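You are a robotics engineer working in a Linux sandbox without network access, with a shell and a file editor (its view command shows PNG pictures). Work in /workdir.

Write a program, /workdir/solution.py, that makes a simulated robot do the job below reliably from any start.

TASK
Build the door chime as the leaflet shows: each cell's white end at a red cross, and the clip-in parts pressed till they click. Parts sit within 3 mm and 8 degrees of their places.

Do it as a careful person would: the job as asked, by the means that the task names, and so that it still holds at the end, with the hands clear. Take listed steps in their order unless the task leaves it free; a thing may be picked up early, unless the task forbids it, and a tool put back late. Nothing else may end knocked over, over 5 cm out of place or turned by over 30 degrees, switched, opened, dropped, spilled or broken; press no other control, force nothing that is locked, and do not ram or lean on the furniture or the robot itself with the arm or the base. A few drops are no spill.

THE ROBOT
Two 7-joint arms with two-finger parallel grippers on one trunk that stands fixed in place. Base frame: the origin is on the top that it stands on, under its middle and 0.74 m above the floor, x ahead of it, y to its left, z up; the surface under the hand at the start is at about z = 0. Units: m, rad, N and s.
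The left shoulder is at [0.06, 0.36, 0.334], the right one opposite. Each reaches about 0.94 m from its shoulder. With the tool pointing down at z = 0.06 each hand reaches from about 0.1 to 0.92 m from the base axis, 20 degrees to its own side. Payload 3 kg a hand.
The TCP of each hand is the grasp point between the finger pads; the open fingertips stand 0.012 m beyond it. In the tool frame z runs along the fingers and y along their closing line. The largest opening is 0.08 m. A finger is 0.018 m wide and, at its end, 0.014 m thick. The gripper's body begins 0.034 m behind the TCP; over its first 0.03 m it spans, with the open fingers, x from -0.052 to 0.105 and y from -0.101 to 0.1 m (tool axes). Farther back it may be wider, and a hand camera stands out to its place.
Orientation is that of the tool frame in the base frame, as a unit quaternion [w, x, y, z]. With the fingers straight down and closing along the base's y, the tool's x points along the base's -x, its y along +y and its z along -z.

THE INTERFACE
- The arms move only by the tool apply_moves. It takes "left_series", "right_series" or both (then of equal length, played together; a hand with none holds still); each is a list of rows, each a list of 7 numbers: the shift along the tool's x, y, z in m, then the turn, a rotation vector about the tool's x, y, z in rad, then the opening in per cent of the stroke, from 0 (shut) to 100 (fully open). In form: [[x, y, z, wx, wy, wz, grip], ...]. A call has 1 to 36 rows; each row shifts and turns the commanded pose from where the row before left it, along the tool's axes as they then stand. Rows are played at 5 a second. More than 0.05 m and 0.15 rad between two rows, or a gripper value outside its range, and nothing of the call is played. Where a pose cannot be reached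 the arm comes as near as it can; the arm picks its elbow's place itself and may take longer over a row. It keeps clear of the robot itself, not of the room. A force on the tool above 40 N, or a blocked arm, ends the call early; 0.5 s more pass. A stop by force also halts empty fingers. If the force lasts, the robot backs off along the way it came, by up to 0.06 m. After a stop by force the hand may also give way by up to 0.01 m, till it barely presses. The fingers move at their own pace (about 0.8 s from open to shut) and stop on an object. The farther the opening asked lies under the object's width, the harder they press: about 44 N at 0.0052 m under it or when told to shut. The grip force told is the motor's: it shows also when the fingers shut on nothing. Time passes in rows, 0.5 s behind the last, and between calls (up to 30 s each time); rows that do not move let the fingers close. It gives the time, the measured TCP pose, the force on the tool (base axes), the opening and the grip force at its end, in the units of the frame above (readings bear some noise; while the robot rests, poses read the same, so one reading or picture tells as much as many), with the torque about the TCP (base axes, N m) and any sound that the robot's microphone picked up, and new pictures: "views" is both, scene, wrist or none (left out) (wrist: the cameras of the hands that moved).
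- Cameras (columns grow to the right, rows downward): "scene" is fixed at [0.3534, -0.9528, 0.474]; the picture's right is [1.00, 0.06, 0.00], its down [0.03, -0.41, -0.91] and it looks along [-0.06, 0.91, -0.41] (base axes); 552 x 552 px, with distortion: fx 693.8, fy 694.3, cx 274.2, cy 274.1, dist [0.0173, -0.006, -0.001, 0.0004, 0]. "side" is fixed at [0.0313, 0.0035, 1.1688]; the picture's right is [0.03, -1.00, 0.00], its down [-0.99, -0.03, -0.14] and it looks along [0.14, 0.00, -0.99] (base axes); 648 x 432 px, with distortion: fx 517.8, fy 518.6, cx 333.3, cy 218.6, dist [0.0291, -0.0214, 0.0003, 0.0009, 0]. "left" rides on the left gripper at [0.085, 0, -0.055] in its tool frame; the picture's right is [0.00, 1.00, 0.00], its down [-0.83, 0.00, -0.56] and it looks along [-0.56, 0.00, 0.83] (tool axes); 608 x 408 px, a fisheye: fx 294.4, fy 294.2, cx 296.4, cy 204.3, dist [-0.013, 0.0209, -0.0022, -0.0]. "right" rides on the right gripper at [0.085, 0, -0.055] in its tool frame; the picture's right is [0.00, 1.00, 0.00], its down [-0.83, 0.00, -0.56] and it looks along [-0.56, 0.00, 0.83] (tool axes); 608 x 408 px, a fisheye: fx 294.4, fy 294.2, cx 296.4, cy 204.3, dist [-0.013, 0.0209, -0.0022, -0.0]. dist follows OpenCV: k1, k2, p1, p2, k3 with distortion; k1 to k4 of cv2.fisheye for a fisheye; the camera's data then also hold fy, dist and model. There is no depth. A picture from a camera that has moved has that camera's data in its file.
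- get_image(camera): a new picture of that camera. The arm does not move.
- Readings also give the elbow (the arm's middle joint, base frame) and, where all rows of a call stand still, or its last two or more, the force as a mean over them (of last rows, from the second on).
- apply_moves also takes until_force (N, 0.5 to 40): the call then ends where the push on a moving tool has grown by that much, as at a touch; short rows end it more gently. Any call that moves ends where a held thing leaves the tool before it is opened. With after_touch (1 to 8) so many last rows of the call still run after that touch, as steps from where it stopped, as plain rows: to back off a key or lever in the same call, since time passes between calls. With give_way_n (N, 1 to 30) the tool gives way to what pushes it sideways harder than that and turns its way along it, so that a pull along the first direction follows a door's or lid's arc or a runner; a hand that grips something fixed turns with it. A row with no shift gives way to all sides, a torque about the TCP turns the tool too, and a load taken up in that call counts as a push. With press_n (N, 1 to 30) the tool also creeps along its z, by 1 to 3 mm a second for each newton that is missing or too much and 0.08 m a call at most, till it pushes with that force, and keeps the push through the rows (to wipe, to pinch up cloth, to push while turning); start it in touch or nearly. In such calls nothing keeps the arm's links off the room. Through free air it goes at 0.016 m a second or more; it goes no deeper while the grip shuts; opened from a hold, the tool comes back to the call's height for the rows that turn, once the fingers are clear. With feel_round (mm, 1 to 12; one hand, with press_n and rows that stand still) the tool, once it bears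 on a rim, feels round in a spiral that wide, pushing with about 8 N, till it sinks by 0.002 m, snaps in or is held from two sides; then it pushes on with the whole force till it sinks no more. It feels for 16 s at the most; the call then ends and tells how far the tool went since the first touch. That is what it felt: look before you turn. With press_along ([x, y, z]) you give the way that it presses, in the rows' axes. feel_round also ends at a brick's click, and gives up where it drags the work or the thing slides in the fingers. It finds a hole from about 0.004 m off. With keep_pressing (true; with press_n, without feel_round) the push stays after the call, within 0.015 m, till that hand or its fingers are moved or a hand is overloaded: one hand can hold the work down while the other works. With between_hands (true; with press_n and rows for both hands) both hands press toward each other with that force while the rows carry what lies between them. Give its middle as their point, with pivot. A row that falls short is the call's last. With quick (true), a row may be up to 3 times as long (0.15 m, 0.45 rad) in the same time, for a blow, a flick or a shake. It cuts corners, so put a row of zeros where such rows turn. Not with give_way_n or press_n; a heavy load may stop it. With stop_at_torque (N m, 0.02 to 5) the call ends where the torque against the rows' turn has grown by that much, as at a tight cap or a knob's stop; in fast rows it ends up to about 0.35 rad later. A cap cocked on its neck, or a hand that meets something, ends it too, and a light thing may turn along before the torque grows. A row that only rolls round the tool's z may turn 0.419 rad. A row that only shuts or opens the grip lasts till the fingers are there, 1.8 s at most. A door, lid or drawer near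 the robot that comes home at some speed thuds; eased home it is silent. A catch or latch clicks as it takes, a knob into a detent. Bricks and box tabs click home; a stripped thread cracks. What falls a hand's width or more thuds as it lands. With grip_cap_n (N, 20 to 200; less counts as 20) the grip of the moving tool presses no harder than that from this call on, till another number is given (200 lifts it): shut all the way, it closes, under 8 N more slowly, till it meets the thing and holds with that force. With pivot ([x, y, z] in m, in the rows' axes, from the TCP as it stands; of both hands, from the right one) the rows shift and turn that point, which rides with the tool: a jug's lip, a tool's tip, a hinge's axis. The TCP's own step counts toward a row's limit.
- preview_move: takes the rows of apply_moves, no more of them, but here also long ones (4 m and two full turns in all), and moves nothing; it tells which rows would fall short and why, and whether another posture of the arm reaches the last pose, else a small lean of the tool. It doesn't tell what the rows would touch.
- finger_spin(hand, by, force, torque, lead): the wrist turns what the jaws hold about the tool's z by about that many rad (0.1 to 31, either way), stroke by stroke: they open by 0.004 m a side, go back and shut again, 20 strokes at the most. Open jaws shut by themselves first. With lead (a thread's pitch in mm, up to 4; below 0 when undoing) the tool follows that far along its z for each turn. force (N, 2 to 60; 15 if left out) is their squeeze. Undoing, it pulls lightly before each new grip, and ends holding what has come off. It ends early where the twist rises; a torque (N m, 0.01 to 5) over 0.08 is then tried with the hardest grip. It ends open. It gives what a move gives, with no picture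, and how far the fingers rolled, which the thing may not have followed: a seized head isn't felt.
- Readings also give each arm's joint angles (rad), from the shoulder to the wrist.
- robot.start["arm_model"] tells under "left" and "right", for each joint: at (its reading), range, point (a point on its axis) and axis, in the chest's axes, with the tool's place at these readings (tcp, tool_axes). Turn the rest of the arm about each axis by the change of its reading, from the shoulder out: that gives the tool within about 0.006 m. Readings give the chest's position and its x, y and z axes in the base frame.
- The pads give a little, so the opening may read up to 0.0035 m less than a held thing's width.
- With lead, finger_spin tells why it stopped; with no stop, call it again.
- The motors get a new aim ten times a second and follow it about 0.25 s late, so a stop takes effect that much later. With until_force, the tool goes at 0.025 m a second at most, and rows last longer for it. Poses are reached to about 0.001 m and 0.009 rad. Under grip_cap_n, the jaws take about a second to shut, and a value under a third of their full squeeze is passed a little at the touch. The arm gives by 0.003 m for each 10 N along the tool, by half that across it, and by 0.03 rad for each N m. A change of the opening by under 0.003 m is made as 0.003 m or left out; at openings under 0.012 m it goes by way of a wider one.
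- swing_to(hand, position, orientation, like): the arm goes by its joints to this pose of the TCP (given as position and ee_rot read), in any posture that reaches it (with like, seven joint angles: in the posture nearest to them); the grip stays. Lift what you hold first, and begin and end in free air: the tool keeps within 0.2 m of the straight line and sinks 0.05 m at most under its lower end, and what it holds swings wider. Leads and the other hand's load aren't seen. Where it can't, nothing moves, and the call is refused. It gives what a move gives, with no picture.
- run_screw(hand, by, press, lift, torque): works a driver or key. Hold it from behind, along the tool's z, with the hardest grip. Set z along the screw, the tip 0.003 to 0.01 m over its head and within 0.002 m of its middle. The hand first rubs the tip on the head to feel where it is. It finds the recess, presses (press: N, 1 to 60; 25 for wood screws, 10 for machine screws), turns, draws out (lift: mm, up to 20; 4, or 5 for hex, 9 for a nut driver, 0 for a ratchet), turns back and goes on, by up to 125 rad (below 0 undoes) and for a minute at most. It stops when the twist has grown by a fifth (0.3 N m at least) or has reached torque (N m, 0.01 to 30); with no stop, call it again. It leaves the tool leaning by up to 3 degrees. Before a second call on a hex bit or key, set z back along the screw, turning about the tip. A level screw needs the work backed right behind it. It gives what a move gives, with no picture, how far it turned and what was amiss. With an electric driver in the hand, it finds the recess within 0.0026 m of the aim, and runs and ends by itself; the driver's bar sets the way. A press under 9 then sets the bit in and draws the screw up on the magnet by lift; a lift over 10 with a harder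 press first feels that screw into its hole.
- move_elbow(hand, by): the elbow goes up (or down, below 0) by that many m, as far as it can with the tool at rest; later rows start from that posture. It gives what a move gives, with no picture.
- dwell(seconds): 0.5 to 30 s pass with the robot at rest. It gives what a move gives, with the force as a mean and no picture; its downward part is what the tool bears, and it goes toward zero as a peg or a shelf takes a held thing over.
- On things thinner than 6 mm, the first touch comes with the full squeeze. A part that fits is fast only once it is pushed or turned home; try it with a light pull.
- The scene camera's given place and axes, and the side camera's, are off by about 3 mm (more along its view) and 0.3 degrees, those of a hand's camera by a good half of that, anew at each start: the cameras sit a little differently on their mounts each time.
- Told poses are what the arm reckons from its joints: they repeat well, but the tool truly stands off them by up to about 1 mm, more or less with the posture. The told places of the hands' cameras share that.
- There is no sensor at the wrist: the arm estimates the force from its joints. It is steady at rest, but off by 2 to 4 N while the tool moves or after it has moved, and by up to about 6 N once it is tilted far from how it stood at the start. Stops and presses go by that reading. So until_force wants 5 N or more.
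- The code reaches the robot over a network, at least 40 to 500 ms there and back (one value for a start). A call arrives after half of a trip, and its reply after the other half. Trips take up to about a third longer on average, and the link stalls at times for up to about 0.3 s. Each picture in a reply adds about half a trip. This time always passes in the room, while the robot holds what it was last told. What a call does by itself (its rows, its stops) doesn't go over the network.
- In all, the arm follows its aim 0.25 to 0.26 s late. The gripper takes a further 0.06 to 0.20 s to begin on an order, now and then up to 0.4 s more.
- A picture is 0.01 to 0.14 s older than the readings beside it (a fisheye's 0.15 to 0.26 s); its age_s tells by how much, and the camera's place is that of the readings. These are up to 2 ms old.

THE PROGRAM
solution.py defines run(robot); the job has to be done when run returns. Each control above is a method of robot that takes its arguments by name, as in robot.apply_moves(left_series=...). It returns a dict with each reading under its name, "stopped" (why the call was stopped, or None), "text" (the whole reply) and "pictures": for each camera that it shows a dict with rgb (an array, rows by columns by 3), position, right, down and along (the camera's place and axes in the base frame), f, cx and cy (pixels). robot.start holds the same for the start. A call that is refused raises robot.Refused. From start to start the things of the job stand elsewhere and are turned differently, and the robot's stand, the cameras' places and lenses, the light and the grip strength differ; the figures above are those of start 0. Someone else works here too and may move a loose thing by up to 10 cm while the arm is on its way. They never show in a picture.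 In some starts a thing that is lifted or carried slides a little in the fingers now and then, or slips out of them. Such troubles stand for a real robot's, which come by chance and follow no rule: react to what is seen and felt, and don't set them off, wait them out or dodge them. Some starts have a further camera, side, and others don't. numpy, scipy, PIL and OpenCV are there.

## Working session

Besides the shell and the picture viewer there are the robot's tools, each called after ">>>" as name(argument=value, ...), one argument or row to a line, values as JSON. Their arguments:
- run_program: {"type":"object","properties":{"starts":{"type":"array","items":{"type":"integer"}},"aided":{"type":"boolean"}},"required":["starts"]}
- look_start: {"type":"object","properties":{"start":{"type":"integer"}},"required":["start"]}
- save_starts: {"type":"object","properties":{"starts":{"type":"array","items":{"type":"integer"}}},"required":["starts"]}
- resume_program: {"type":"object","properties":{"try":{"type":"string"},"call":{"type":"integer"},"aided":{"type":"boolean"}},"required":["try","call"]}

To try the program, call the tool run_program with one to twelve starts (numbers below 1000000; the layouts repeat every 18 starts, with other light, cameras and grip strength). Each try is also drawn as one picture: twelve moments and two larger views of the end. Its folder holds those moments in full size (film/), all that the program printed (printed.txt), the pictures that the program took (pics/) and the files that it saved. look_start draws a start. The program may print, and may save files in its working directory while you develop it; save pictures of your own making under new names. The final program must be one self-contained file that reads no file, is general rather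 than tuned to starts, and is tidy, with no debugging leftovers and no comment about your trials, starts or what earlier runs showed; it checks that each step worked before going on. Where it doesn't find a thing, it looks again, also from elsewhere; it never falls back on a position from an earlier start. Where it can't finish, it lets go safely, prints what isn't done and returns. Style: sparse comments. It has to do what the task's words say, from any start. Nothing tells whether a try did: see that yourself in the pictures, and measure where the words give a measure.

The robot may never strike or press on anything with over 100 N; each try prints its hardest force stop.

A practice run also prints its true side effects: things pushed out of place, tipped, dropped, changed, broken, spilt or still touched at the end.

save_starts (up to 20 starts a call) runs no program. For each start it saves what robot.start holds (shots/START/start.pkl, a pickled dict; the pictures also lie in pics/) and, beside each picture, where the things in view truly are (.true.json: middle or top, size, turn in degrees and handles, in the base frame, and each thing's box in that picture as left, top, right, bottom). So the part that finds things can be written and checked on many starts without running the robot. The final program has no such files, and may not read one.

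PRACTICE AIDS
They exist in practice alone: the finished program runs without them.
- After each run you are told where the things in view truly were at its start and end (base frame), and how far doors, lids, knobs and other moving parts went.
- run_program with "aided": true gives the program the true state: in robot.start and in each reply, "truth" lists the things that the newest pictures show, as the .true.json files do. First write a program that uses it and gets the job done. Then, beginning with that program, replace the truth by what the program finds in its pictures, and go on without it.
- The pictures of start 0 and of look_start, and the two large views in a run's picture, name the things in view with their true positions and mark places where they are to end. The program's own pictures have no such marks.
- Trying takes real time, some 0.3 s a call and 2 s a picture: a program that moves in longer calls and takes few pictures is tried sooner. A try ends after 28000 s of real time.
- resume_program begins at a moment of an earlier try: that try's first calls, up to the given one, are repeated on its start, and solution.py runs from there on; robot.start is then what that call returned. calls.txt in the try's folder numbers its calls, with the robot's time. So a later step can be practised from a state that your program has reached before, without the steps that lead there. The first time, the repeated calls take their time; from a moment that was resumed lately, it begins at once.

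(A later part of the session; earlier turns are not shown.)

```bash
cd /workdir; cat src/a_geom.py src/b_models.py src/c_view.py
```

```text
"""Builds the door chime: finds each part with the hand cameras, stands it up and presses it into its place."""
import collections
import contextlib
import functools
import itertools

import cv2
import numpy as np
from scipy.spatial.transform import Rotation

MM = 0.001
DEG = np.pi / 180
EX, EY, EZ = np.eye(3)


# ---------------------------------------------------------------- geometry

def rot(vector):
    return Rotation.from_rotvec(vector).as_matrix()


def frame(place=(0, 0, 0), axes=None):
    pose = np.eye(4)
    pose[:3, 3] = place
    if axes is not None:
        pose[:3, :3] = axes
    return pose


def inverse(pose):
    return frame(-pose[:3, :3].T @ pose[:3, 3], pose[:3, :3].T)


def apply(pose, points):
    return np.asarray(points) @ pose[:3, :3].T + pose[:3, 3]


def shifted(pose, by):
    return frame(by) @ pose


def nudged(pose, step):
    """The pose after a shift (step[:3]) and a turn about its own origin (step[3:]), both in outer axes."""
    return frame(pose[:3, 3] + step[:3], rot(step[3:]) @ pose[:3, :3])


def step_between(start, end):
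    turn = Rotation.from_matrix(end[:3, :3] @ start[:3, :3].T).as_rotvec()
    return np.r_[end[:3, 3] - start[:3, 3], turn]


def gap(start, end):
    step = step_between(start, end)
    return np.linalg.norm(step[:3]), np.linalg.norm(step[3:])


def yawed(yaw, axes=np.eye(3)):
    return rot(yaw * EZ) @ axes


def unit(vectors):
    return vectors / (np.linalg.norm(vectors, axis=-1, keepdims=True) + 1e-12)


class Prism:
    """A convex outline drawn out along one axis; sizes in mm. The outline's axes follow that axis cyclically."""

    def __init__(self, outline, axis, span, paint, traced=True, solid=True):
        outline = np.array(outline, float)
        count = len(outline)
        ends = [np.roll(np.c_[np.full(count, end), outline], axis, 1) for end in span]
        self.corners = np.vstack(ends) * MM
        this, after = np.arange(count), (np.arange(count) + 1) % count
        self.edges = self.corners[np.r_[np.c_[this, after], np.c_[this, after] + count, np.c_[this, this + count]]]
        along = np.eye(3)[axis]
        normals = np.vstack([unit(np.cross(self.corners[after] - self.corners[this], along)), along, along])
        on_plane = self.corners[np.r_[this, 0, count]]
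        normals *= np.sign(np.sum(normals * (on_plane - self.corners.mean(0)), 1))[:, None]
        self.planes = np.c_[normals, np.sum(normals * on_plane, 1)]
        self.paint, self.traced, self.solid = paint, traced, solid


def block(x, y, z, paint, **options):
    return Prism([(x[0], y[0]), (x[1], y[0]), (x[1], y[1]), (x[0], y[1])], 2, z, paint, **options)


def rod(axis, middle, radius, span, paint, sides=20, **options):
    angles = (np.arange(sides) + 0.5) * 2 * np.pi / sides
    outline = np.c_[np.cos(angles), np.sin(angles)] * radius * 2 / (1 + np.cos(np.pi / sides)) + middle
    return Prism(outline, axis, span, paint, **options)


def about(half, middle=0.0):
    return middle - half, middle + half


class Shape:
    """A rigid thing made of prisms, whose edges are cut off by the bevel (mm)."""

    def __init__(self, prisms, bevel=0.0):
        self.prisms, self.bevel = prisms, bevel * MM
        sizes = [len(prism.planes) for prism in prisms]
        self.first, self.owner = np.cumsum([0] + sizes[:-1]), np.repeat(np.arange(len(prisms)), sizes)
        self.planes = np.vstack([prism.planes for prism in prisms])
        self.paint = np.repeat([PAINTS.index(prism.paint) for prism in prisms], sizes)
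        self.corners = np.vstack([prism.corners for prism in prisms])
        self.bounds = np.array([(prism.corners.min(0), prism.corners.max(0)) for prism in prisms if prism.solid])
        self.middle = (self.corners.min(0) + self.corners.max(0)) / 2
        self.radius = np.linalg.norm(self.corners - self.middle, axis=1).max()

    def edge_points(self, spacing):
        """Points on the traced edges, and the edges' directions there."""
        edges = np.vstack([prism.edges for prism in self.prisms if prism.traced])
        runs = edges[:, 1] - edges[:, 0]
        counts = np.round(np.linalg.norm(runs, axis=1) / spacing + 0.2).astype(int)
        which = np.repeat(np.arange(len(edges)), counts)
        share = (np.arange(len(which)) - np.repeat(np.cumsum(counts) - counts, counts) + 0.5) / counts[which]
        return edges[which, 0] + runs[which] * share[:, None], unit(runs[which])

    def cast(self, origin, rays):
        """How far each ray goes till it meets the shape, and the face that it meets."""
        depth, face = np.full(len(rays), np.inf), np.zeros(len(rays), int)
        near = np.flatnonzero(np.linalg.norm(np.cross(rays, self.middle - origin), axis=1) < self.radius)
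        for chunk in np.array_split(near, len(near) // 2000 + 1):
            slope = rays[chunk] @ self.planes[:, :3].T + 1e-12
            reach = (self.planes[:, 3] - self.planes[:, :3] @ origin) / slope
            entering = np.where(slope < 0, reach, -np.inf)
            enter = np.maximum.reduceat(entering, self.first, axis=1)
            leave = np.minimum.reduceat(np.where(slope > 0, reach, np.inf), self.first, axis=1)
            enter = np.where((enter < leave) & (enter > 0), enter, np.inf)
            depth[chunk] = enter.min(1)
            face[chunk] = np.where(self.owner == enter.argmin(1)[:, None], entering, -np.inf).argmax(1)
        return depth, face


# ---------------------------------------------------------------- the kit and the hand (sizes in mm)

# Each paint as seen on a top face and on a side face, with the picture balanced on the table's wood.
COLOURS = {
    "unknown": ((128, 128, 128), (128, 128, 128)), "wood": ((170, 130, 80), (95, 68, 34)),
    "mat": ((50, 80, 56), (25, 50, 28)), "white": ((225, 215, 192), (135, 116, 90)),
    "grey": ((86, 88, 90), (42, 32, 25)), "black": ((34, 31, 32), (27, 18, 7)),
    "red": ((188, 58, 24), (102, 26, 3)), "green": ((37, 123, 54), (21, 62, 11)),
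    "yellow": ((218, 167, 18), (146, 104, 3)), "blue": ((27, 83, 163), (24, 45, 82)),
    "copper": ((185, 84, 17), (118, 48, 3)), "brass": ((200, 150, 25), (120, 75, 12)),
    "steel": ((175, 165, 160), (108, 78, 34)),
}
PAINTS = list(COLOURS)
LOOKALIKES = {"yellow": "brass", "green": "mat", "red": "copper"}
UNKNOWN, WOOD, MAT, WHITE, GREY = range(5)
SHADES = np.array(list(COLOURS.values()), float)
CAMERA = frame((0.085, 0, -0.055), rot(-34.3 * DEG * EY) @ rot(90 * DEG * EZ))
FINGERTIP = 12.3 * MM
PLATE_TOP = 7 * MM
RACK_FLOOR, TRAY_FLOOR = 6 * MM, 4 * MM


def pocket(u, v, half_u, half_v, rim=6.0, lined=True):
    prisms = []
    for side in (1, -1):
        profile = [(0, 0), (2.6, 0), (2.6, rim), (1.5, rim), (0, rim - 1.5)]
        prisms.append(Prism([(v + side * (half_v + out), z) for out, z in profile], 0, about(half_u + 2.6, u), "white"))
        prisms.append(Prism([(z, u + side * (half_u + out)) for out, z in profile], 1, about(half_v + 2.6, v), "white"))
    return prisms + lined * [block(about(half_u, u), about(half_v, v), (0, rim - 1.5), "grey", solid=False)]


def plate_shape():
    arc = [(112 + 8 * np.cos(angle), 84 + 8 * np.sin(angle)) for angle in np.radians([0, 30, 60, 90])]
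    half = arc + [(-x, y) for x, y in arc[::-1]]
    prisms = [Prism(half + [(-x, -y) for x, y in half], 2, (-3, 0), "white"),
              block(about(142), about(107), (-7, -5), "mat", traced=False, solid=False),
              block(about(7, 83), about(4.6), (0, 27), "white"), block(about(4, 83), about(2.5), (27, 36), "white")]
    for u, v, half_u, half_v in [(-79, 0, 12, 30), (-27, 0, 12, 30), (19, 0, 7, 24), (0, 77, 31, 10), (0, -77, 42, 10)]:
        prisms += pocket(u, v, half_u + 0.3, half_v + 0.3)
    for side in (1, -1):
        prisms += pocket(side * 46.9, 50, 8.3, 9.3) + pocket(side * 55.2, -50, 8.3, 9.3) + pocket(83, side * 21, 25.5, 13.3, 9.0, False)
        prisms += [block(about(3, side * u), about(5, v), (0, 18), "white") for u, v in ((89, 50), (104, -50))]
        prisms += [block(about(0.5, 83 + end), about(5, side * 21), (8, 18), "steel", traced=False) for end in (26.4, -26.4)]
        for u, half_u, half_v, paint in ((15, 6.9, 1.8, "red"), (15, 1.8, 6.9, "red"), (-15, 6, 1.8, "black")):
            prisms.append(block(about(half_u, 83 + side * u), about(half_v, side * 21), (0, 0.05), paint, solid=False))
    return Shape(prisms)


def hand_shape(opening):
    """The hand with some margin, as it hides things from its own camera."""
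    half = opening / 2 / MM
    prisms = [block(about(27), about(104), (-110, -32), "unknown")]
    for side in (1, -1):
        prisms.append(block(about(10.5), (side * (half - 1), side * (half + 15)), (-6.5, 14), "unknown"))
        shank = [(side * (half + y), z) for y, z in ((2, -5), (16, 2), (29, -24), (29, -34), (8, -34))]
        prisms.append(Prism(shank, 0, about(12), "unknown"))
    return Shape(prisms)


class Kind:
    """A sort of part. Its origin is the middle of its underside as it sits in the chime.

    body: the half sizes of the box in which the fingers take it; rests: the axes that may point up, the likeliest
    first; seat_grip: the closing axis and the height of the grasp point for putting it in; let_go: how far above
    its seat it is released; foot: a second box by which it can be taken."""

    def __init__(self, name, prisms, paint, body, rests, seat_grip, bevel=0.0, reversible=True, clips=True, let_go=0.0, foot=None):
        self.name, self.shape, self.paint, self.clips = name, Shape(prisms, bevel), PAINTS.index(paint), clips
        self.hues = [self.paint, PAINTS.index(LOOKALIKES.get(paint, paint))]
        self.body = np.array(body) * MM
        self.centre = self.body[2] * EZ
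        self.rests, self.seat_axis, self.seat_height = rests, seat_grip[0], seat_grip[1] * MM
        self.let_go = let_go * MM
        self.top = max(high[2] for low, high in self.shape.bounds if low[1] < 14 * MM and high[1] > -14 * MM)
        self.twins = [np.eye(4)] + reversible * [frame(axes=yawed(np.pi))]
        self.foot = foot and Kind(name, prisms, paint, foot, rests, seat_grip)

    def resting(self, up, yaw, place, floor=0.0):
        """Its pose with that axis up and its centre over the place."""
        along = EX if abs(up[0]) < 0.5 else EY
        axes = yawed(yaw, np.array([along, np.cross(up, along), up]))
        height = floor + self.centre @ up - (self.shape.corners @ up).min()
        return frame(np.r_[place[:2], height] - axes @ self.centre, axes)


def resonator(name, half):
    prisms = [block(about(half), about(10), (0, 34), "grey"), rod(1, (22, 0), 7.5, about(10.05), "black", solid=False)]
    return Kind(name, prisms, "grey", (half, 10, 17), (EY, EZ, EX, -EZ), (1, 26), 0.85)


def tone_bar(name, half, paint):
    return Kind(name, [block(about(half), about(1.5), (0, 26), paint)], paint, (half, 1.5, 13), (EY,), (1, 30), clips=False, let_go=6)


COIL = Kind("coil", [block(about(12), about(30), (0, 6.6), "black"), rod(1, (20, 0), 11.4, about(22), "copper"),
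                     block(about(11.8), (22, 26), (6.6, 32.5), "black"), block(about(11.8), (-26, -22), (6.6, 32.5), "black"),
                     rod(1, (20, 0), 2.3, about(42), "steel", 8, traced=False)],
            "copper", (12, 26, 16.25), (EX, EZ, -EZ), (0, 24), foot=(12, 30, 3.3))
TERMINAL = Kind("terminal block", [block(about(7), about(24), (0, 20), "green")]
                + [rod(2, (0, y), 3.7, (20, 22), "steel", 10, traced=False) for y in (-15, 0, 15)],
                "green", (7, 24, 11), (EX, EZ, -EZ, EY), (0, 20.5), 0.5)
CELL = Kind("cell", [rod(0, (0, 13), 13, (-24.6, 11.5), "blue", 24), rod(0, (0, 13), 13, (11.5, 24.3), "white", 24)],
            "blue", (25, 13, 13), (EZ, EX, -EX), (0, 32), 0.5, reversible=False, clips=False)
STRAP = Kind("strap", [block(about(9), (side * 2.8, side * 32), (0, 12), "yellow") for side in (1, -1)]
             + [block((side * 4.3, side * 9), about(2.8), (0, 12), "yellow") for side in (1, -1)],
             "yellow", (9, 32, 6), (EZ, EX, EY), (0, 14.5), 0.4)
MOUNT = Kind("bar mount", [block(about(8), about(9), (0, 11), "red")]
             + [Prism([(side * y, z) for y, z in ((1.75, 11), (9, 11), (9, 23), (3.75, 23), (1.75, 21))], 0, about(8), "red")
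                for side in (1, -1)],
             "red", (8, 9, 11.5), (EX, EZ, EY, -EZ), (0, 21))
SHORT_RESONATOR, LONG_RESONATOR = resonator("short resonator", 31), resonator("long resonator", 42)
SHORT_BAR, LONG_BAR = tone_bar("short tone bar", 85, "steel"), tone_bar("long tone bar", 100, "brass")
BARS = (SHORT_BAR, LONG_BAR)
PLATE = plate_shape()
LEAFLET = Shape([Prism([(0, 0), (193, 0), (145, 265)], 0, about(210), "unknown")])

# The leaflet's steps in order: the part, its place on the plate and its turn there.
STEPS = [(kind, frame(np.array(place) * MM, yawed(turn))) for kind, place, turn in [
    (COIL, (-79, 0, 0), 0), (COIL, (-27, 0, 0), 0), (TERMINAL, (19, 0, 0), 0),
    (CELL, (83, 21, 0), 0), (CELL, (83, -21, 0), np.pi), (STRAP, (83, 0, 27), 0),
    (LONG_RESONATOR, (0, -77, 0), 0), (SHORT_RESONATOR, (0, 77, 0), 0),
    (MOUNT, (55.2, -50, 0), 0), (MOUNT, (-55.2, -50, 0), 0), (MOUNT, (46.9, 50, 0), 0), (MOUNT, (-46.9, 50, 0), 0),
    (LONG_BAR, (0, -50, 11), 0), (SHORT_BAR, (0, 50, 11), 0)]]
KIT = collections.Counter(kind for kind, _ in STEPS)


# ---------------------------------------------------------------- pictures

FIXED = 1e-6
STRICT, LENIENT = 0.3, 0.55


def tone(colours):
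    """Log colour with the brightness played down, so that shade counts less than paint."""
    logs = np.log(np.maximum(colours, 0) + 14)
    return logs - 0.55 * logs.mean(-1, keepdims=True)


def paint_cost(colours, paint):
    """How unlike the paint the colours are, allowing for any shade from a bright top to a dim side."""
    top, side = tone(SHADES[paint, 0]), tone(SHADES[paint, 1])
    away, run = tone(colours) - top, side - top
    share = np.clip(np.sum(away * run, -1) / (np.sum(run ** 2, -1) + 1e-9), -0.4, 1.4)
    return np.where(paint == UNKNOWN, 0.3, np.linalg.norm(away - share[..., None] * run, axis=-1))


@functools.cache
def paint_table(tolerance):
    """The likeliest paint for each colour, in steps of four; unknown if none comes that close."""
    colours = np.indices((64, 64, 64)).transpose(1, 2, 3, 0) * 4 + 1.5
    costs = [np.full(colours.shape[:3], tolerance)] + [paint_cost(colours, paint) for paint in range(1, len(PAINTS))]
    return np.argmin(costs, 0).astype(np.uint8)


def balanced(image):
    red, green, blue = np.log(image[::4, ::4].reshape(-1, 3) + 1).T
    wood = (green > 3.8) & (np.abs(red - green - 0.27) < 0.2) & (np.abs(green - blue - 0.5) < 0.25)
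    if wood.sum() < 200:
        return image
    return image * (SHADES[WOOD, 0] / np.median(image[::4, ::4].reshape(-1, 3)[wood], 0)).astype(np.float32)


class View:
    """One picture from a hand's fisheye camera."""

    def __init__(self, picture, tool, opening, mount):
        self.image = balanced(picture["rgb"].astype(np.float32))
        self.focal = np.array([picture["f"], picture["fy"]])
        self.centre = np.array([picture["cx"], picture["cy"]])
        self.dist = np.array(picture["dist"], float)
        self.tool, self.hand, self.mount = tool, hand_shape(opening), mount

    @property
    def pose(self):
        return self.tool @ self.mount

    def levels(self):
        return tuple(np.clip(cv2.GaussianBlur(self.image, (0, 0), 0.8), 0, 255).astype(int).transpose(2, 0, 1) // 4)

    def paints(self, tolerance=STRICT):
        """The paint that each pixel seems to have."""
        return paint_table(tolerance)[self.levels]

    def wood(self):
        red, green, blue = np.log(cv2.GaussianBlur(self.image, (0, 0), 0.8) + 1).transpose(2, 0, 1)
        wood = (np.abs(red - green - 0.29) < 0.14) & (np.abs(green - blue + 0.4 * green - 2.5) < 0.21)
        return cv2.morphologyEx(wood.astype(np.float32), cv2.MORPH_OPEN, np.ones((5, 5), np.uint8))

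    def expected(self, scene):
        """The paint that the scene would show at each pixel."""
        height, width = self.image.shape[:2]
        pixels = np.stack(np.meshgrid(np.arange(1, width, 4) + 0.5, np.arange(1, height, 4) + 0.5), -1)
        paints = self.render(self.rays(pixels.reshape(-1, 2)), scene)[1].reshape(pixels.shape[:2]) * self.covers(pixels)
        return cv2.resize(paints.astype(np.uint8), (width, height), interpolation=cv2.INTER_NEAREST)

    def bend(self, angle):
        return angle * np.polyval(np.r_[self.dist[::-1], 1], angle ** 2)

    def project(self, points):
        local = apply(inverse(self.pose), points)
        radius = np.linalg.norm(local[..., :2], axis=-1) + 1e-12
        scale = self.bend(np.arctan2(radius, local[..., 2])) / radius
        return self.centre + self.focal * local[..., :2] * scale[..., None]

    def rays(self, pixels):
        flat = (pixels - self.centre) / self.focal
        radius = np.linalg.norm(flat, axis=-1) + 1e-12
        angle = radius.copy()
        for _ in range(4):
            angle -= self.bend(angle) - radius
        return np.concatenate([flat * (np.sin(angle) / radius)[..., None], np.cos(angle)[..., None]], -1) @ self.pose[:3, :3].T

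    def covers(self, pixels, border=3):
        size = np.array(self.image.shape[1::-1])
        return (np.all((pixels > border) & (pixels < size - 1 - border), -1)
                & (np.linalg.norm((pixels - self.centre) / self.focal, axis=-1) < 1.0))

    def sample(self, pixels, image=None):
        grid = pixels.astype(np.float32).reshape(len(pixels), -1, 2)
        colours = cv2.remap(self.image if image is None else image, grid, None, cv2.INTER_CUBIC, borderMode=cv2.BORDER_REPLICATE)
        return colours.reshape(*pixels.shape[:-1], -1)

    def render(self, rays, scene):
        """Depth, paint and colour of what each ray meets: the table, the hand, or one of the scene's (shape, pose)."""
        origin = self.pose[:3, 3]
        depth = origin[2] / np.maximum(-rays[:, 2], 1e-6)
        paint, rise = np.where(depth < 1.0, WOOD, UNKNOWN), np.ones(len(rays))
        for shape, pose in scene + [(self.hand, self.tool)]:
            reach, face = shape.cast(apply(inverse(pose), origin), rays @ pose[:3, :3])
            nearer = reach < depth + 8 * MM * (paint == WOOD)
            depth[nearer], paint[nearer], rise[nearer] = reach[nearer], shape.paint[face[nearer]], shape.planes[face[nearer], :3] @ pose[2, :3]
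        return depth, paint, shaded(paint, rise)

    def render_over(self, rays, shape, pose, behind):
        """Draws one more shape into a rendering; also tells which rays meet it."""
        depth, paint, colour = behind
        reach, face = shape.cast(apply(inverse(pose), self.pose[:3, 3]), rays @ pose[:3, :3])
        met = reach < depth + np.where(paint == UNKNOWN, 0, 4 * MM)
        own = shaded(shape.paint[face], shape.planes[face, :3] @ pose[2, :3])
        return np.where(met, reach, np.inf), np.where(met, shape.paint[face], paint), np.where(met[:, None], own, colour), met


def shaded(paint, rise):
    return SHADES[paint, 1] + (SHADES[paint, 0] - SHADES[paint, 1]) * np.clip(rise, 0, 1)[:, None]


class Outline:
    """The edges of a shape that a view should show, and where the picture has them."""

    def __init__(self, view, shape, pose, others, spacing=4.0):
        self.view = view
        origin = view.pose[:3, 3]
        pixel = np.linalg.norm(apply(pose, shape.middle) - origin) / view.focal[0]
        points, runs = shape.edge_points(spacing * pixel)
        keep = view.covers(view.project(apply(pose, points)), 6)
        points, runs = points[keep], runs[keep]
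        rays = apply(pose, points) - origin
        across = unit(np.cross(runs @ pose[:3, :3].T, rays))
        behind = view.render(unit(rays), others)
        sides = [view.render_over(unit(rays + across * side * 2e-5), shape, pose, behind) for side in (1, -1)]
        (depth_a, paint_a, colour_a, met_a), (depth_b, paint_b, colour_b, met_b) = sides
        inward = across @ pose[:3, :3] * (1.0 * met_a - met_b)[:, None]
        points = points + inward * shape.bevel * np.median(np.abs(inward), 1, keepdims=True)
        contrast = tone(colour_a) - tone(colour_b)
        keep = np.abs(np.minimum(depth_a, depth_b) - np.linalg.norm(rays, axis=1)) < 1.2 * MM
        keep &= (np.linalg.norm(contrast, axis=1) > 0.2) & (paint_a != UNKNOWN) & (paint_b != UNKNOWN)
        self.points, self.fold, self.contrast = points[keep], (paint_a == paint_b)[keep], unit(contrast[keep])
        self.own_side, self.own_paint = met_a[keep], np.where(met_a, paint_a, paint_b)[keep]
        here = apply(pose, self.points)
        run = unit(view.project(here + runs[keep] @ pose[:3, :3].T * 1e-4) - view.project(here))
        self.normals = run[:, ::-1] * [1, -1]
        self.normals *= np.sign(np.sum(self.normals * (view.project(here + across[keep] * 1e-4) - view.project(here)), 1))[:, None]

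    def search(self, pose, reach):
        """Looks along each normal, up to reach pixels, for the strongest step of the expected kind."""
        start = self.view.project(apply(pose, self.points))
        self.found, self.strength = start, np.zeros(len(start))
        if not len(start):
            return
        offsets = np.arange(-reach - 2.5, reach + 2.6, 0.5)
        line = start[:, None] + self.normals[:, None] * offsets[:, None]
        run = self.normals[:, None, ::-1] * [1, -1]
        colours = sum(self.view.sample(line + run * side) for side in (-1, 0, 1)) / 3
        inside = np.where(self.own_side[:, None, None], colours[:, 8:], colours[:, :-8])
        offsets, tones, colours = offsets[4:-4], tone(colours), colours[:, 2:-2]
        change, broad = tones[:, 6:-2] - tones[:, 2:-6], tones[:, 8:] - tones[:, :-8]
        likeness = np.clip(np.einsum("snkc,nc->snk", unit(np.array([change, broad])), self.contrast).max(0) * 2, 0, 1)
        likeness *= np.clip(2 - paint_cost(inside, self.own_paint[:, None]) / 0.35, 0, 1)
        light = 130 * (np.maximum(colours, 0) / 130) ** 1.5
        slope = np.linalg.norm(light[:, 4:] - light[:, :-4], axis=2)
        middle = slope[:, 1:-1]
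        peak = (middle >= slope[:, :-2]) & (middle > slope[:, 2:])
        worth = peak * np.sqrt(middle * np.linalg.norm(change, axis=2)[:, 1:-1]) * likeness[:, 1:-1]
        best = np.argmax(worth * np.exp(-0.5 * (offsets[1:-1] / reach) ** 2), 1)
        rows = np.arange(len(best))
        before, top, after = (slope[rows, best + k] for k in range(3))
        offset = offsets[best + 1] + 0.25 * (after - before) / np.maximum(2 * top - before - after, 1e-6) * (worth[rows, best] > 0)
        self.found = start + self.normals * offset[:, None]
        self.strength = np.clip((worth[rows, best] - 0.4) / 1.6, 0, 1) * np.where(self.fold, 0.5, 1)

    def misfit(self, pose):
        return np.sum((self.view.project(apply(pose, self.points)) - self.found) * self.normals, 1)


def robust_step(misfits, count, weights, scale, pull, sigma):
    """One Gauss-Newton step for misfits(step) in pixels; pull +- sigma is what the step should be otherwise."""
    now = misfits(np.zeros(count))
    slopes = np.stack([(misfits(step) - now) / 1e-5 for step in np.eye(count) * 1e-5], 1)
    step = np.zeros(count)
    for _ in range(4):
        weight = weights / (1 + ((now + slopes @ step) / scale) ** 2) ** 2 / scale ** 2
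        normal = slopes.T @ (slopes * weight[:, None]) + np.diag(sigma ** -2.0)
        step = np.linalg.solve(normal, pull / sigma ** 2 - slopes.T @ (weight * now))
    return step


def outlines_of(views, pieces, pose, others):
    """The outlines of a thing made of (shape, seat) pieces, with their points in the thing's own frame."""
    placed = [(shape, pose @ seat) for shape, seat in pieces]
    for view, (index, (shape, seat)) in itertools.product(views, enumerate(pieces)):
        outline = Outline(view, *placed[index], others + placed[:index] + placed[index + 1:])
        outline.points = apply(seat, outline.points)
        yield outline


def fit(views, shape, pose, others, sigma, reaches=(6, 3, 2), axes=np.eye(3), riders=()):
    """Refines a pose on the pictures' edges. sigma: how far it may shift along and turn about the given axes.

    Returns the pose, and the share of the expected edges that the pictures show."""
    start, basis, sigma = pose, np.kron(np.eye(2), axes), np.array(sigma, float)
    for reach in reaches:
        outlines = list(outlines_of(views, [(shape, np.eye(4)), *riders], pose, others))
        for _ in range(2):
            for outline in outlines:
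                outline.search(pose, reach)
            weights = np.concatenate([outline.strength for outline in outlines])
            if len(weights) < 8:
                return pose, 0.0

            def misfits(step):
                return np.concatenate([outline.misfit(nudged(pose, basis @ step)) for outline in outlines])
            pull = basis.T @ step_between(pose, start)
            pose = nudged(pose, basis @ robust_step(misfits, 6, weights, reach / 2, pull, sigma))
    plain = ~np.concatenate([outline.fold for outline in outlines])
    shown = (np.abs(misfits(np.zeros(6))) < 1) * np.minimum(2 * weights, 1)
    return pose, float(shown[plain].sum() / max(plain.sum(), 8))


def calibrate(views, plate, others):
    """Fits the camera's place on its hand, and the plate's place and turn, to views of the plate from several sides."""
    mount, moved = views[0].mount, np.zeros(9)
    sigma = np.array([5 * MM, 5 * MM, FIXED, FIXED, FIXED, 0.05] + 3 * [2 * MM])

    def misfits(step):
        for view in views:
            view.mount = shifted(mount, (moved + step)[6:])
        return np.concatenate([outline.misfit(nudged(plate, (moved + step)[:6])) for outline in outlines])

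    for reach in (8, 5, 3, 2):
        outlines = [Outline(view, PLATE, nudged(plate, moved[:6]), others, 8.0) for view in views]
        for outline in outlines:
            outline.search(nudged(plate, moved[:6]), reach)
        moved = moved + robust_step(misfits, 9, np.concatenate([outline.strength for outline in outlines]), reach / 2, -moved, sigma)
        misfits(np.zeros(9))
    return views[0].mount, nudged(plate, moved[:6])
```

```bash
cd /workdir; cat src/c_wfind.py src/c_xchart.py
```

```text
# ---------------------------------------------------------------- finding things

ON_TABLE = (8 * MM, 8 * MM, FIXED, FIXED, FIXED, 0.2)
ASKEW = (8 * MM, 8 * MM, 6 * MM, 0.3, 0.3, 0.3)


def blobs(view, kind, expected, paints, tolerance):
    """How far off, and where, a view has patches of those paints, of the size of such a part, that are not expected there."""
    accounted = cv2.dilate(np.isin(expected, (UNKNOWN, *paints)).astype(np.uint8), np.ones((5, 5), np.uint8))
    mask = np.isin(view.paints(tolerance), paints) & (accounted == 0)
    mask = cv2.morphologyEx(mask.astype(np.uint8), cv2.MORPH_OPEN, np.ones((3, 3), np.uint8))
    _, _, stats, centres = cv2.connectedComponentsWithStats(mask)
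    places = []
    for area, ray in zip(stats[1:, cv2.CC_STAT_AREA], view.rays(centres[1:])):
        distance = (view.pose[2, 3] - 0.015) / max(-ray[2], 1e-3)
        faces = 4 * kind.body.prod() / kind.body
        if distance < 0.65 and max(faces.min() / 4, faces.max() / 25) < area * (distance / view.focal[0]) ** 2 < 2.5 * faces.sum():
            places.append((distance, view.pose[:3, 3] + ray * distance))
    return places


class Patch:
    """A square of a view around a place, against which poses of a part are scored."""
    SIZE = 64

    def __init__(self, view, kind, place, others):
        self.view, self.kind = view, kind
        sight = place - view.pose[:3, 3]
        across = unit(np.cross(sight, view.pose[:3, 1]))
        self.steps = np.array([across, np.cross(unit(sight), across)]) * (2.6 * kind.shape.radius + 0.016) / self.SIZE
        self.rays = unit(sight + (np.indices((self.SIZE, self.SIZE)).reshape(2, -1).T - self.SIZE / 2) @ self.steps)
        self.behind = view.render(self.rays, others)
        pixels = view.project(view.pose[:3, 3] + self.rays)
        colours = view.sample(pixels)
        self.seen = view.covers(pixels) & (self.behind[1] != UNKNOWN)
        cost = paint_cost(colours, self.behind[1])
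        plain = self.seen & (cost < 0.12)
        light = np.median(colours[plain].sum(1) / self.behind[2][plain].sum(1)) if plain.sum() > 200 else 1.0
        self.tones = tone(colours / np.clip(light, 0.6, 1.3))
        self.background = np.minimum(cost, 0.4)

    def gains(self, colour):
        """For each pixel, how much better that colour explains it than what lies behind the part."""
        return self.seen * (self.background - np.minimum(np.linalg.norm(self.tones - tone(colour), axis=-1), 0.45) + 0.1)

    def gain(self, pose):
        """The summed gain of the part in that pose, and the area that it covers (square m)."""
        _, _, colour, met = self.view.render_over(self.rays, self.kind.shape, pose, self.behind)
        return np.array([self.gains(colour)[met].sum(), self.seen[met].sum()]) * np.sum(self.steps[0] ** 2)

    def slide(self, poses):
        """Shifts each pose level to where it explains the most; returns the gains and the shifted poses."""
        shape, origin, size = self.kind.shape, self.view.pose[:3, 3], self.SIZE
        paints, rises = np.repeat(np.unique(shape.paint), 3), np.tile([0, 0.5, 1], len(np.unique(shape.paint)))
        spectra = np.fft.rfft2(self.gains(shaded(paints, rises)[:, None]).reshape(-1, size, size))
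        shifts = (np.indices((size, size)).reshape(2, -1).T + size // 2) % size - size // 2
        found = []
        for pose in poses:
            depth, face = shape.cast(apply(inverse(pose), origin), self.rays @ pose[:3, :3])
            rise = np.round(2 * np.clip(shape.planes[face, :3] @ pose[2, :3], 0, 1)) / 2
            masks = np.isfinite(depth) & (shape.paint[face] == paints[:, None]) & (rise == rises[:, None])
            gains = np.fft.irfft2((spectra * np.fft.rfft2(masks.reshape(-1, size, size)).conj()).sum(0)).ravel()
            best = np.argmax(np.where(np.linalg.norm(shifts, axis=1) < size / 4, gains, -np.inf))
            sight = apply(pose, self.kind.centre) - origin
            moved = sight + shifts[best] @ self.steps
            found.append((gains[best], shifted(pose, moved * sight[2] / moved[2] - sight)))
        return found


def screws_agree(views, kind, pose, others):
    """Only its screws tell the terminal block's top from its underside: above 0 if the views bear the pose out, below 0 if not."""
    if kind is not TERMINAL:
        return 1
    votes = 0
    for view, side in itertools.product(views, (1, -1)):
        points = apply(pose, np.linspace((0, -17, 10 + 10 * side), (0, 17, 10 + 10 * side), 35) * MM)
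        sights, pixels = points - view.pose[:3, 3], view.project(points)
        distances = np.linalg.norm(sights, axis=1)
        facing = -side * unit(sights) @ pose[:3, 2] > np.maximum(1.6 * distances, 0.25)
        seen = facing & view.covers(pixels) & (view.render(unit(sights), others)[0] > distances)
        if seen.mean() > 0.6:
            red, green, _ = view.sample(pixels[seen]).T
            share = np.mean(green < 1.25 * red)
            votes += side * (int(0.35 < share < 0.85) - int(share < 0.1))
    return votes


class Sighting:
    """A fitted pose of a part. worth: colour evidence; quality: share of edges found; lead: its lead over other poses."""

    def __init__(self, kind, pose, patches, others, sigma):
        self.kind, self.sigma, views = kind, sigma, [patch.view for patch in patches]
        self.pose, self.quality = fit(views, kind.shape, pose, others, sigma, (5, 3, 2))
        self.screws = screws_agree(views, kind, self.pose, others)
        gain, area = sum(patch.gain(self.pose) for patch in patches)
        self.match, self.lead = gain / max(area, 1e-9), 1.0
        self.worth = gain * (1 + self.quality) * (0.9 if sigma is ASKEW else 1) * (0.6 if self.screws < 0 else 1)

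    def good(self):
        return self.quality > 0.5 and self.match > (0.02 if self.quality > 0.85 else 0.05 if self.quality > 0.7 else 0.12)


def turn_between(kind, first, second):
    """The least turn between two poses of a part, leaving out what its symmetry hides."""
    if kind is CELL:
        return np.arccos(np.clip(first[:3, 0] @ second[:3, 0], -1, 1))
    if kind in (STRAP, SHORT_BAR, LONG_BAR):
        return np.arccos(np.clip(np.abs(np.sum(first[:3, :3] * second[:3, :3], 0)).min(), 0, 1))
    return min(gap(first @ twin, second)[1] for twin in kind.twins)


def identify(views, kind, place, others, floor=0.0, sigma=ON_TABLE, before=None):
    """Tries every way in which the part can lie where the last view shows that place. A tie goes to how it lay before."""
    def at(height):
        sight = place - views[-1].pose[:3, 3]
        return place + sight * (floor + height - place[2]) / sight[2]
    patches = [Patch(view, kind, at(0.015), others) for view in views]
    guesses = []
    for up in kind.rests:
        found = patches[-1].slide([kind.resting(up, yaw, at(kind.body @ np.abs(up)), floor) for yaw in np.arange(0, 360, 10) * DEG])
        gains = np.array([gain for gain, _ in found])
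        guesses += [found[peak] for peak in np.flatnonzero((gains >= np.roll(gains, 1)) & (gains > np.roll(gains, -1)))]
    guesses.sort(key=lambda guess: -guess[0])
    sightings = []
    for gain, pose in guesses:
        if len(sightings) < 8 and gain > 0.6 * guesses[0][0] and all(turn_between(kind, pose, s.pose) > 0.3 for s in sightings):
            sightings.append(Sighting(kind, pose, patches, others, sigma))
    if not sightings:
        return None
    for sighting in sightings:
        sighting.worth *= 1.03 if before is not None and sighting.pose[2, :3] @ before[2, :3] > 0.9 else 1
    best = max(sightings, key=lambda sighting: sighting.worth)
    rivals = [sighting.worth for sighting in sightings if turn_between(kind, sighting.pose, best.pose) > 0.5]
    best.lead = (1 - max(rivals, default=0) / max(best.worth, 1e-9)) * (best.screws > 0)
    return best


# ---------------------------------------------------------------- the table from above

# The mix of red, green and blue in which a bar's top edge stands out from wood.
GLINTS = {SHORT_BAR: (-0.47, 0, 1), LONG_BAR: (-0.1, 1.4, -1.5)}
# The same for its broad face, in log colour.
SHEENS = {SHORT_BAR: (-1, 0, 1), LONG_BAR: (-2, 3.8, -1)}


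def gather(views, images, points, scene=()):
    """What each view's image has at a grid of points, and whether the view shows them."""
    values, shown = [], []
    for view, image in zip(views, images):
        near = np.linalg.norm(points - view.pose[:3, 3], axis=-1) < 0.72
        pixels = np.full(near.shape + (2,), -9, np.float32)
        pixels[near] = view.project(points[near])
        values.append(cv2.remap(image.astype(np.float32), pixels, None, cv2.INTER_LINEAR))
        shown.append(cv2.remap(view.expected(list(scene)), pixels, None, cv2.INTER_NEAREST) != UNKNOWN)
    return np.array(values), np.array(shown)


def averaged(values, shown):
    return (np.sum(values * shown, 0) / np.maximum(shown.sum(0), 1)).astype(np.float32)


def bare(views, points, scene=()):
    """Whether some view sees the table's wood at the points, and whether any view shows them."""
    wood, shown = gather(views, [view.wood for view in views], points, scene)
    return np.any((wood > 0.5) & shown, 0), shown.any(0)


class Chart:
    """A square in the x-y plane of a pose, in cells of that size."""

    def __init__(self, pose, half, cell):
        self.pose, self.cell, self.middle = pose, cell, round(half / cell)
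        cells = np.indices(2 * [2 * self.middle + 1]).transpose(1, 2, 0)
        self.offsets, self.points = (cells - self.middle) * cell, self.places(cells)

    def places(self, cells, yaw=0.0):
        return apply(self.pose, (cells - self.middle) * self.cell @ yawed(yaw).T[:2])

    def morph(self, mask, operation, width):
        disc = cv2.getStructuringElement(cv2.MORPH_ELLIPSE, 2 * [round(width / self.cell / 2) * 2 + 1])
        return cv2.morphologyEx(mask.astype(np.uint8), operation, disc) > 0

    def over(self, values, x, y):
        """For each cell, the mean over a rectangle (mm) beside it."""
        spans = np.array([x, y]) * MM / self.cell
        size = np.round(np.ptp(spans, axis=1) / 2 - 0.01).astype(int) * 2 + 1
        return np.roll(cv2.blur(values, size[::-1].tolist(), borderType=cv2.BORDER_CONSTANT), -np.round(spans.mean(1)).astype(int), (0, 1))

    def search(self, layers, score, yaws):
        """The best score of a pattern in the layers, and the pose at which it gets it."""
        found = []
        for yaw in np.radians(yaws):
            turn = cv2.getRotationMatrix2D((self.middle, self.middle), -yaw / DEG, 1)
            scores = score(*(cv2.warpAffine(layer.astype(np.float32), turn, layer.shape) for layer in layers))
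            cell = np.array(np.unravel_index(scores.argmax(), scores.shape))
            found.append((scores.max(), frame(self.places(cell, yaw), self.pose[:3, :3] @ yawed(yaw))))
        return max(found, key=lambda option: option[0])


def table_chart(height=0.0):
    return Chart(frame((0.35, 0, height)), 0.9, 2 * MM)


def find_plate(views):
    """Finds the mat's green border, then the plate on it; its pockets tell which way round it lies."""
    chart = table_chart()

    def border(mat):
        return sum(chart.over(mat, about(140), about(6, 99 * side)) + chart.over(mat, about(10, 131 * side), about(105)) for side in (1, -1))
    green = averaged(*gather(views, [view.paints() == MAT for view in views], chart.points))
    score, pose = chart.search([green], border, np.arange(0, 180, 3))
    views = sorted(views, key=lambda view: np.linalg.norm(view.pose[:3, 3] - pose[:3, 3]))[:4]
    fits = [fit(views, PLATE, pose @ frame(PLATE_TOP * EZ, yawed(turn)), [], ON_TABLE, (8, 4, 2)) for turn in (0, np.pi)]
    pose, quality = max(fits, key=lambda option: option[1])
    return pose if score > 0.8 and quality > 0.35 else None


def find_moved_plate(view, pose):
    """The pose near the given one at which the plate's outline holds the most white, with the least white round it."""
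    chart = Chart(pose, 0.28, 2 * MM)

    def outline(white):
        return 1.6 * chart.over(white, about(120), about(92)) - chart.over(white, about(134), about(103))
    return chart.search([averaged(*gather([view], [view.paints() == WHITE], chart.points))], outline, np.arange(-60, 61, 3))[1]


def find_leaflet(views):
    """Finds the leaflet's foot: a wide patch without wood that is pale along its front."""
    chart = table_chart()
    wood, _ = bare(views, chart.points)
    pale = averaged(*gather(views, [view.paints() == WHITE for view in views], chart.points))

    def foot(wood, pale):
        sides = sum(chart.over(wood, about(9, 219 * side), (1, 30)) - chart.over(wood, about(9, 201 * side), (1, 30)) for side in (1, -1))
        return chart.over(pale - wood, about(209), (1, 15)) + chart.over(wood, about(209), (-15, -1)) + sides / 4
    score, pose = chart.search([wood, pale], foot, np.arange(-120, -60))
    return pose if score > 1.3 else None


def find_clutter(chart, strange):
    """A box around each patch of strange cells, somewhat higher than it is wide."""
    boxes = []
    count, labels = cv2.connectedComponents(chart.morph(strange, cv2.MORPH_OPEN, 0.016).astype(np.uint8))
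    for label in range(1, count):
        middle, size, angle = cv2.minAreaRect(chart.points[labels == label][:, :2].astype(np.float32))
        half = np.array(size) / 2 + 4 * MM
        boxes.append(Boxes.around([((*-half, 0), (*half, min(3 * half.min(), 0.15)))], frame((*middle, 0), yawed(angle * DEG))))
    return boxes


def under_top(kind):
    """A bar's pose in the frame of its upper edge."""
    return frame(-2 * kind.centre)


def find_line(views, images, kind, chart, yaws, scene, allowed, pattern):
    """The best score of a pattern along a bar's length, and where that is. pattern(values, along) scores each cell."""
    def scores(values, known):
        clear = chart.over(known, about(1), about(4 + 3 * chart.cell / MM)) > 0.99
        return pattern(values, lambda rise: chart.over((np.tanh(np.maximum(rise, 0)) - 0.25) * clear, about(kind.body[0] / MM), about(0.5)) / 0.75)
    values, shown = gather(views, images, chart.points, scene)
    inside = np.linalg.norm(chart.offsets, axis=-1) < (chart.middle - 2) * chart.cell
    return chart.search([averaged(values, shown), shown.any(0) & allowed & inside], scores, yaws)


def find_top(views, kind, chart, yaws, scene, allowed):
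    """Finds the upper edge of a standing bar in the chart's plane."""
    def ridge(glint, along):
        beside = np.maximum(*(chart.over(glint, about(0.5), about(1, (3 + 3 * chart.cell / MM) * side)) for side in (1, -1)))
        return along((chart.over(glint, about(0.5), about(1)) - beside) / 20)
    return find_line(views, [view.image @ GLINTS[kind] for view in views], kind, chart, yaws, scene, allowed, ridge)


def find_face(view, kind, chart, yaws, scene, allowed, side=0):
    """Finds the broad face of a bar in the chart's plane, or its border on one side."""
    def borders(sheen, along):
        band = 1 + 2.5 * chart.cell / MM
        fall = (chart.over(sheen, about(0.5), (-band, 0)) - chart.over(sheen, about(0.5), (0, band))) / 0.16
        if side:
            return along(side * fall)
        upper, lower, halves = along(fall), along(-fall), range(round(0.005 / chart.cell), round(0.017 / chart.cell))
        return np.max([np.minimum(np.roll(upper, -half, 1), np.roll(lower, half + odd, 1)) for half in halves for odd in (0, 1)], 0)
    sheen = np.clip(np.log((np.maximum(view.image, 0) + 14) / (SHADES[WOOD, 0] + 14)) @ SHEENS[kind], -0.15, 0.7)
    sheen[cv2.dilate(np.uint8(view.paints() == MAT), np.ones((3, 3), np.uint8)) > 0] = 0
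    return find_line([view], [sheen], kind, chart, yaws, scene, allowed, borders)


def sight_plane(camera, line):
    """The normal of the plane through a camera and a frame's x axis."""
    return unit(np.cross(line[:3, 0], line[:3, 3] - camera[:3, 3]))


def levelled_about(place, along):
    """The frame with that x axis whose y axis is level."""
    level = unit(np.cross(EZ, along))
    return frame(place, np.c_[along, level, np.cross(along, level)])


def crossed(views, lines):
    """The ends of a line from what the views make of it: where their planes of sight cross."""
    origins, lines = np.array([view.pose[:3, 3] for view in views]), np.array(lines)
    normals = np.array([sight_plane(view.pose, line) for view, line in zip(views, lines)])
    if np.linalg.norm(np.cross(normals, normals[0]), axis=1).max() < 0.3:
        return None
    ends = lines[:, :3, 3].mean(0) + np.outer((-0.08, 0.08), lines[:, :3, 0].mean(0))
    return ends + (np.sum(normals * origins, 1) - ends @ normals.T) @ normals @ np.linalg.inv(normals.T @ normals + 0.003 * np.eye(3))


def spot_bar(view, kind, near, scene, allowed):
    """The score and the rough place and heading of what looks most like a bar that lies near a place."""
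    chart, yaws = Chart(frame((*near[:2], 0.02)), 0.22, 1.5 * MM), np.arange(0, 180, 2)
    options = find_top([view], kind, chart, yaws, scene, allowed(chart.points)), find_face(view, kind, chart, yaws, scene, allowed(chart.points))
    return max(options, key=lambda option: option[0])


def measure_bar(views, kind, middle, scene, lying):
    """Measures a bar, from about that frame at its middle, by its face or by its upper edge; gives the score and its pose."""
    for turn, step, reach in ((12, 1, 0.045), (2, 0.25, 0.02)):
        chart, yaws = Chart(middle, 0.135, 0.6 * MM), np.arange(-turn, turn + 0.1, step)
        near, edges, scores = np.abs(chart.offsets[..., 1]) < reach + 0.012 * lying, [], []
        for side in (1, -1) if lying else (0,):
            found = [(view, *(find_face(view, kind, chart, yaws, scene, near, side) if lying else find_top([view], kind, chart, yaws, scene, near)))
                     for view in views]
            found = [option for option in found if option[1] > 0.25]
            edges.append(crossed([view for view, _, _ in found], [line for _, _, line in found]) if found else None)
            scores += [score for _, score, _ in found]
        if any(edge is None for edge in edges):
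            return 0.0, None
        ends = np.mean(edges, 0)
        middle = levelled_about(ends.mean(0), unit(ends[1] - ends[0]))
    if not lying:
        return np.mean(scores), middle @ under_top(kind)
    _, wide, high = (edges[0] - edges[1]).mean(0) @ middle[:3, :3]
    pose = middle @ frame(axes=rot(np.arctan(-wide / high) * EX)) @ frame(-kind.centre)
    return np.mean(scores) * (0.02 < np.hypot(wide, high) < 0.032), pose


def face_up(kind, pose):
    """The same bar's pose with its y and z axes pointing up rather than down."""
    for axis in (1, 2):
        if pose[2, axis] < 0:
            pose = pose @ frame(kind.centre, rot(np.pi * np.eye(3)[3 - axis])) @ frame(-kind.centre)
    return pose


def flattened(kind, pose):
    """A bar's pose once it is rolled flat about its length."""
    return levelled_about(apply(pose, kind.centre), pose[:3, 0]) @ frame(axes=rot(np.pi / 2 * EX)) @ frame(-kind.centre)


def bar_pose(views, kind, middle, scene):
    """The pose of a bar that lies or stands about that frame at its middle, or None."""
    score, pose = max((measure_bar(views, kind, middle, scene, lying) for lying in (True, False)), key=lambda option: option[0])
    note('   measured', score, pose is not None and (apply(pose, kind.centre), pose[2, 0] / DEG, pose[2, 2]))
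    if score < 0.57:
        return None
    if pose[2, 2] < 0.3:
        pose = flattened(kind, pose)
        fitted, quality = fit(views, kind.shape, pose, scene, (8 * MM, 6 * MM, 8 * MM, FIXED, 0.2, 0.2), axes=pose[:3, :3])
        pose = fitted if quality > 0.4 else pose
    if apply(pose, kind.shape.corners)[:, 2].max() < 7 * MM:
        return kind.resting(EY, np.arctan2(pose[1, 0], pose[0, 0]), apply(pose, kind.centre))
    return face_up(kind, pose)
```

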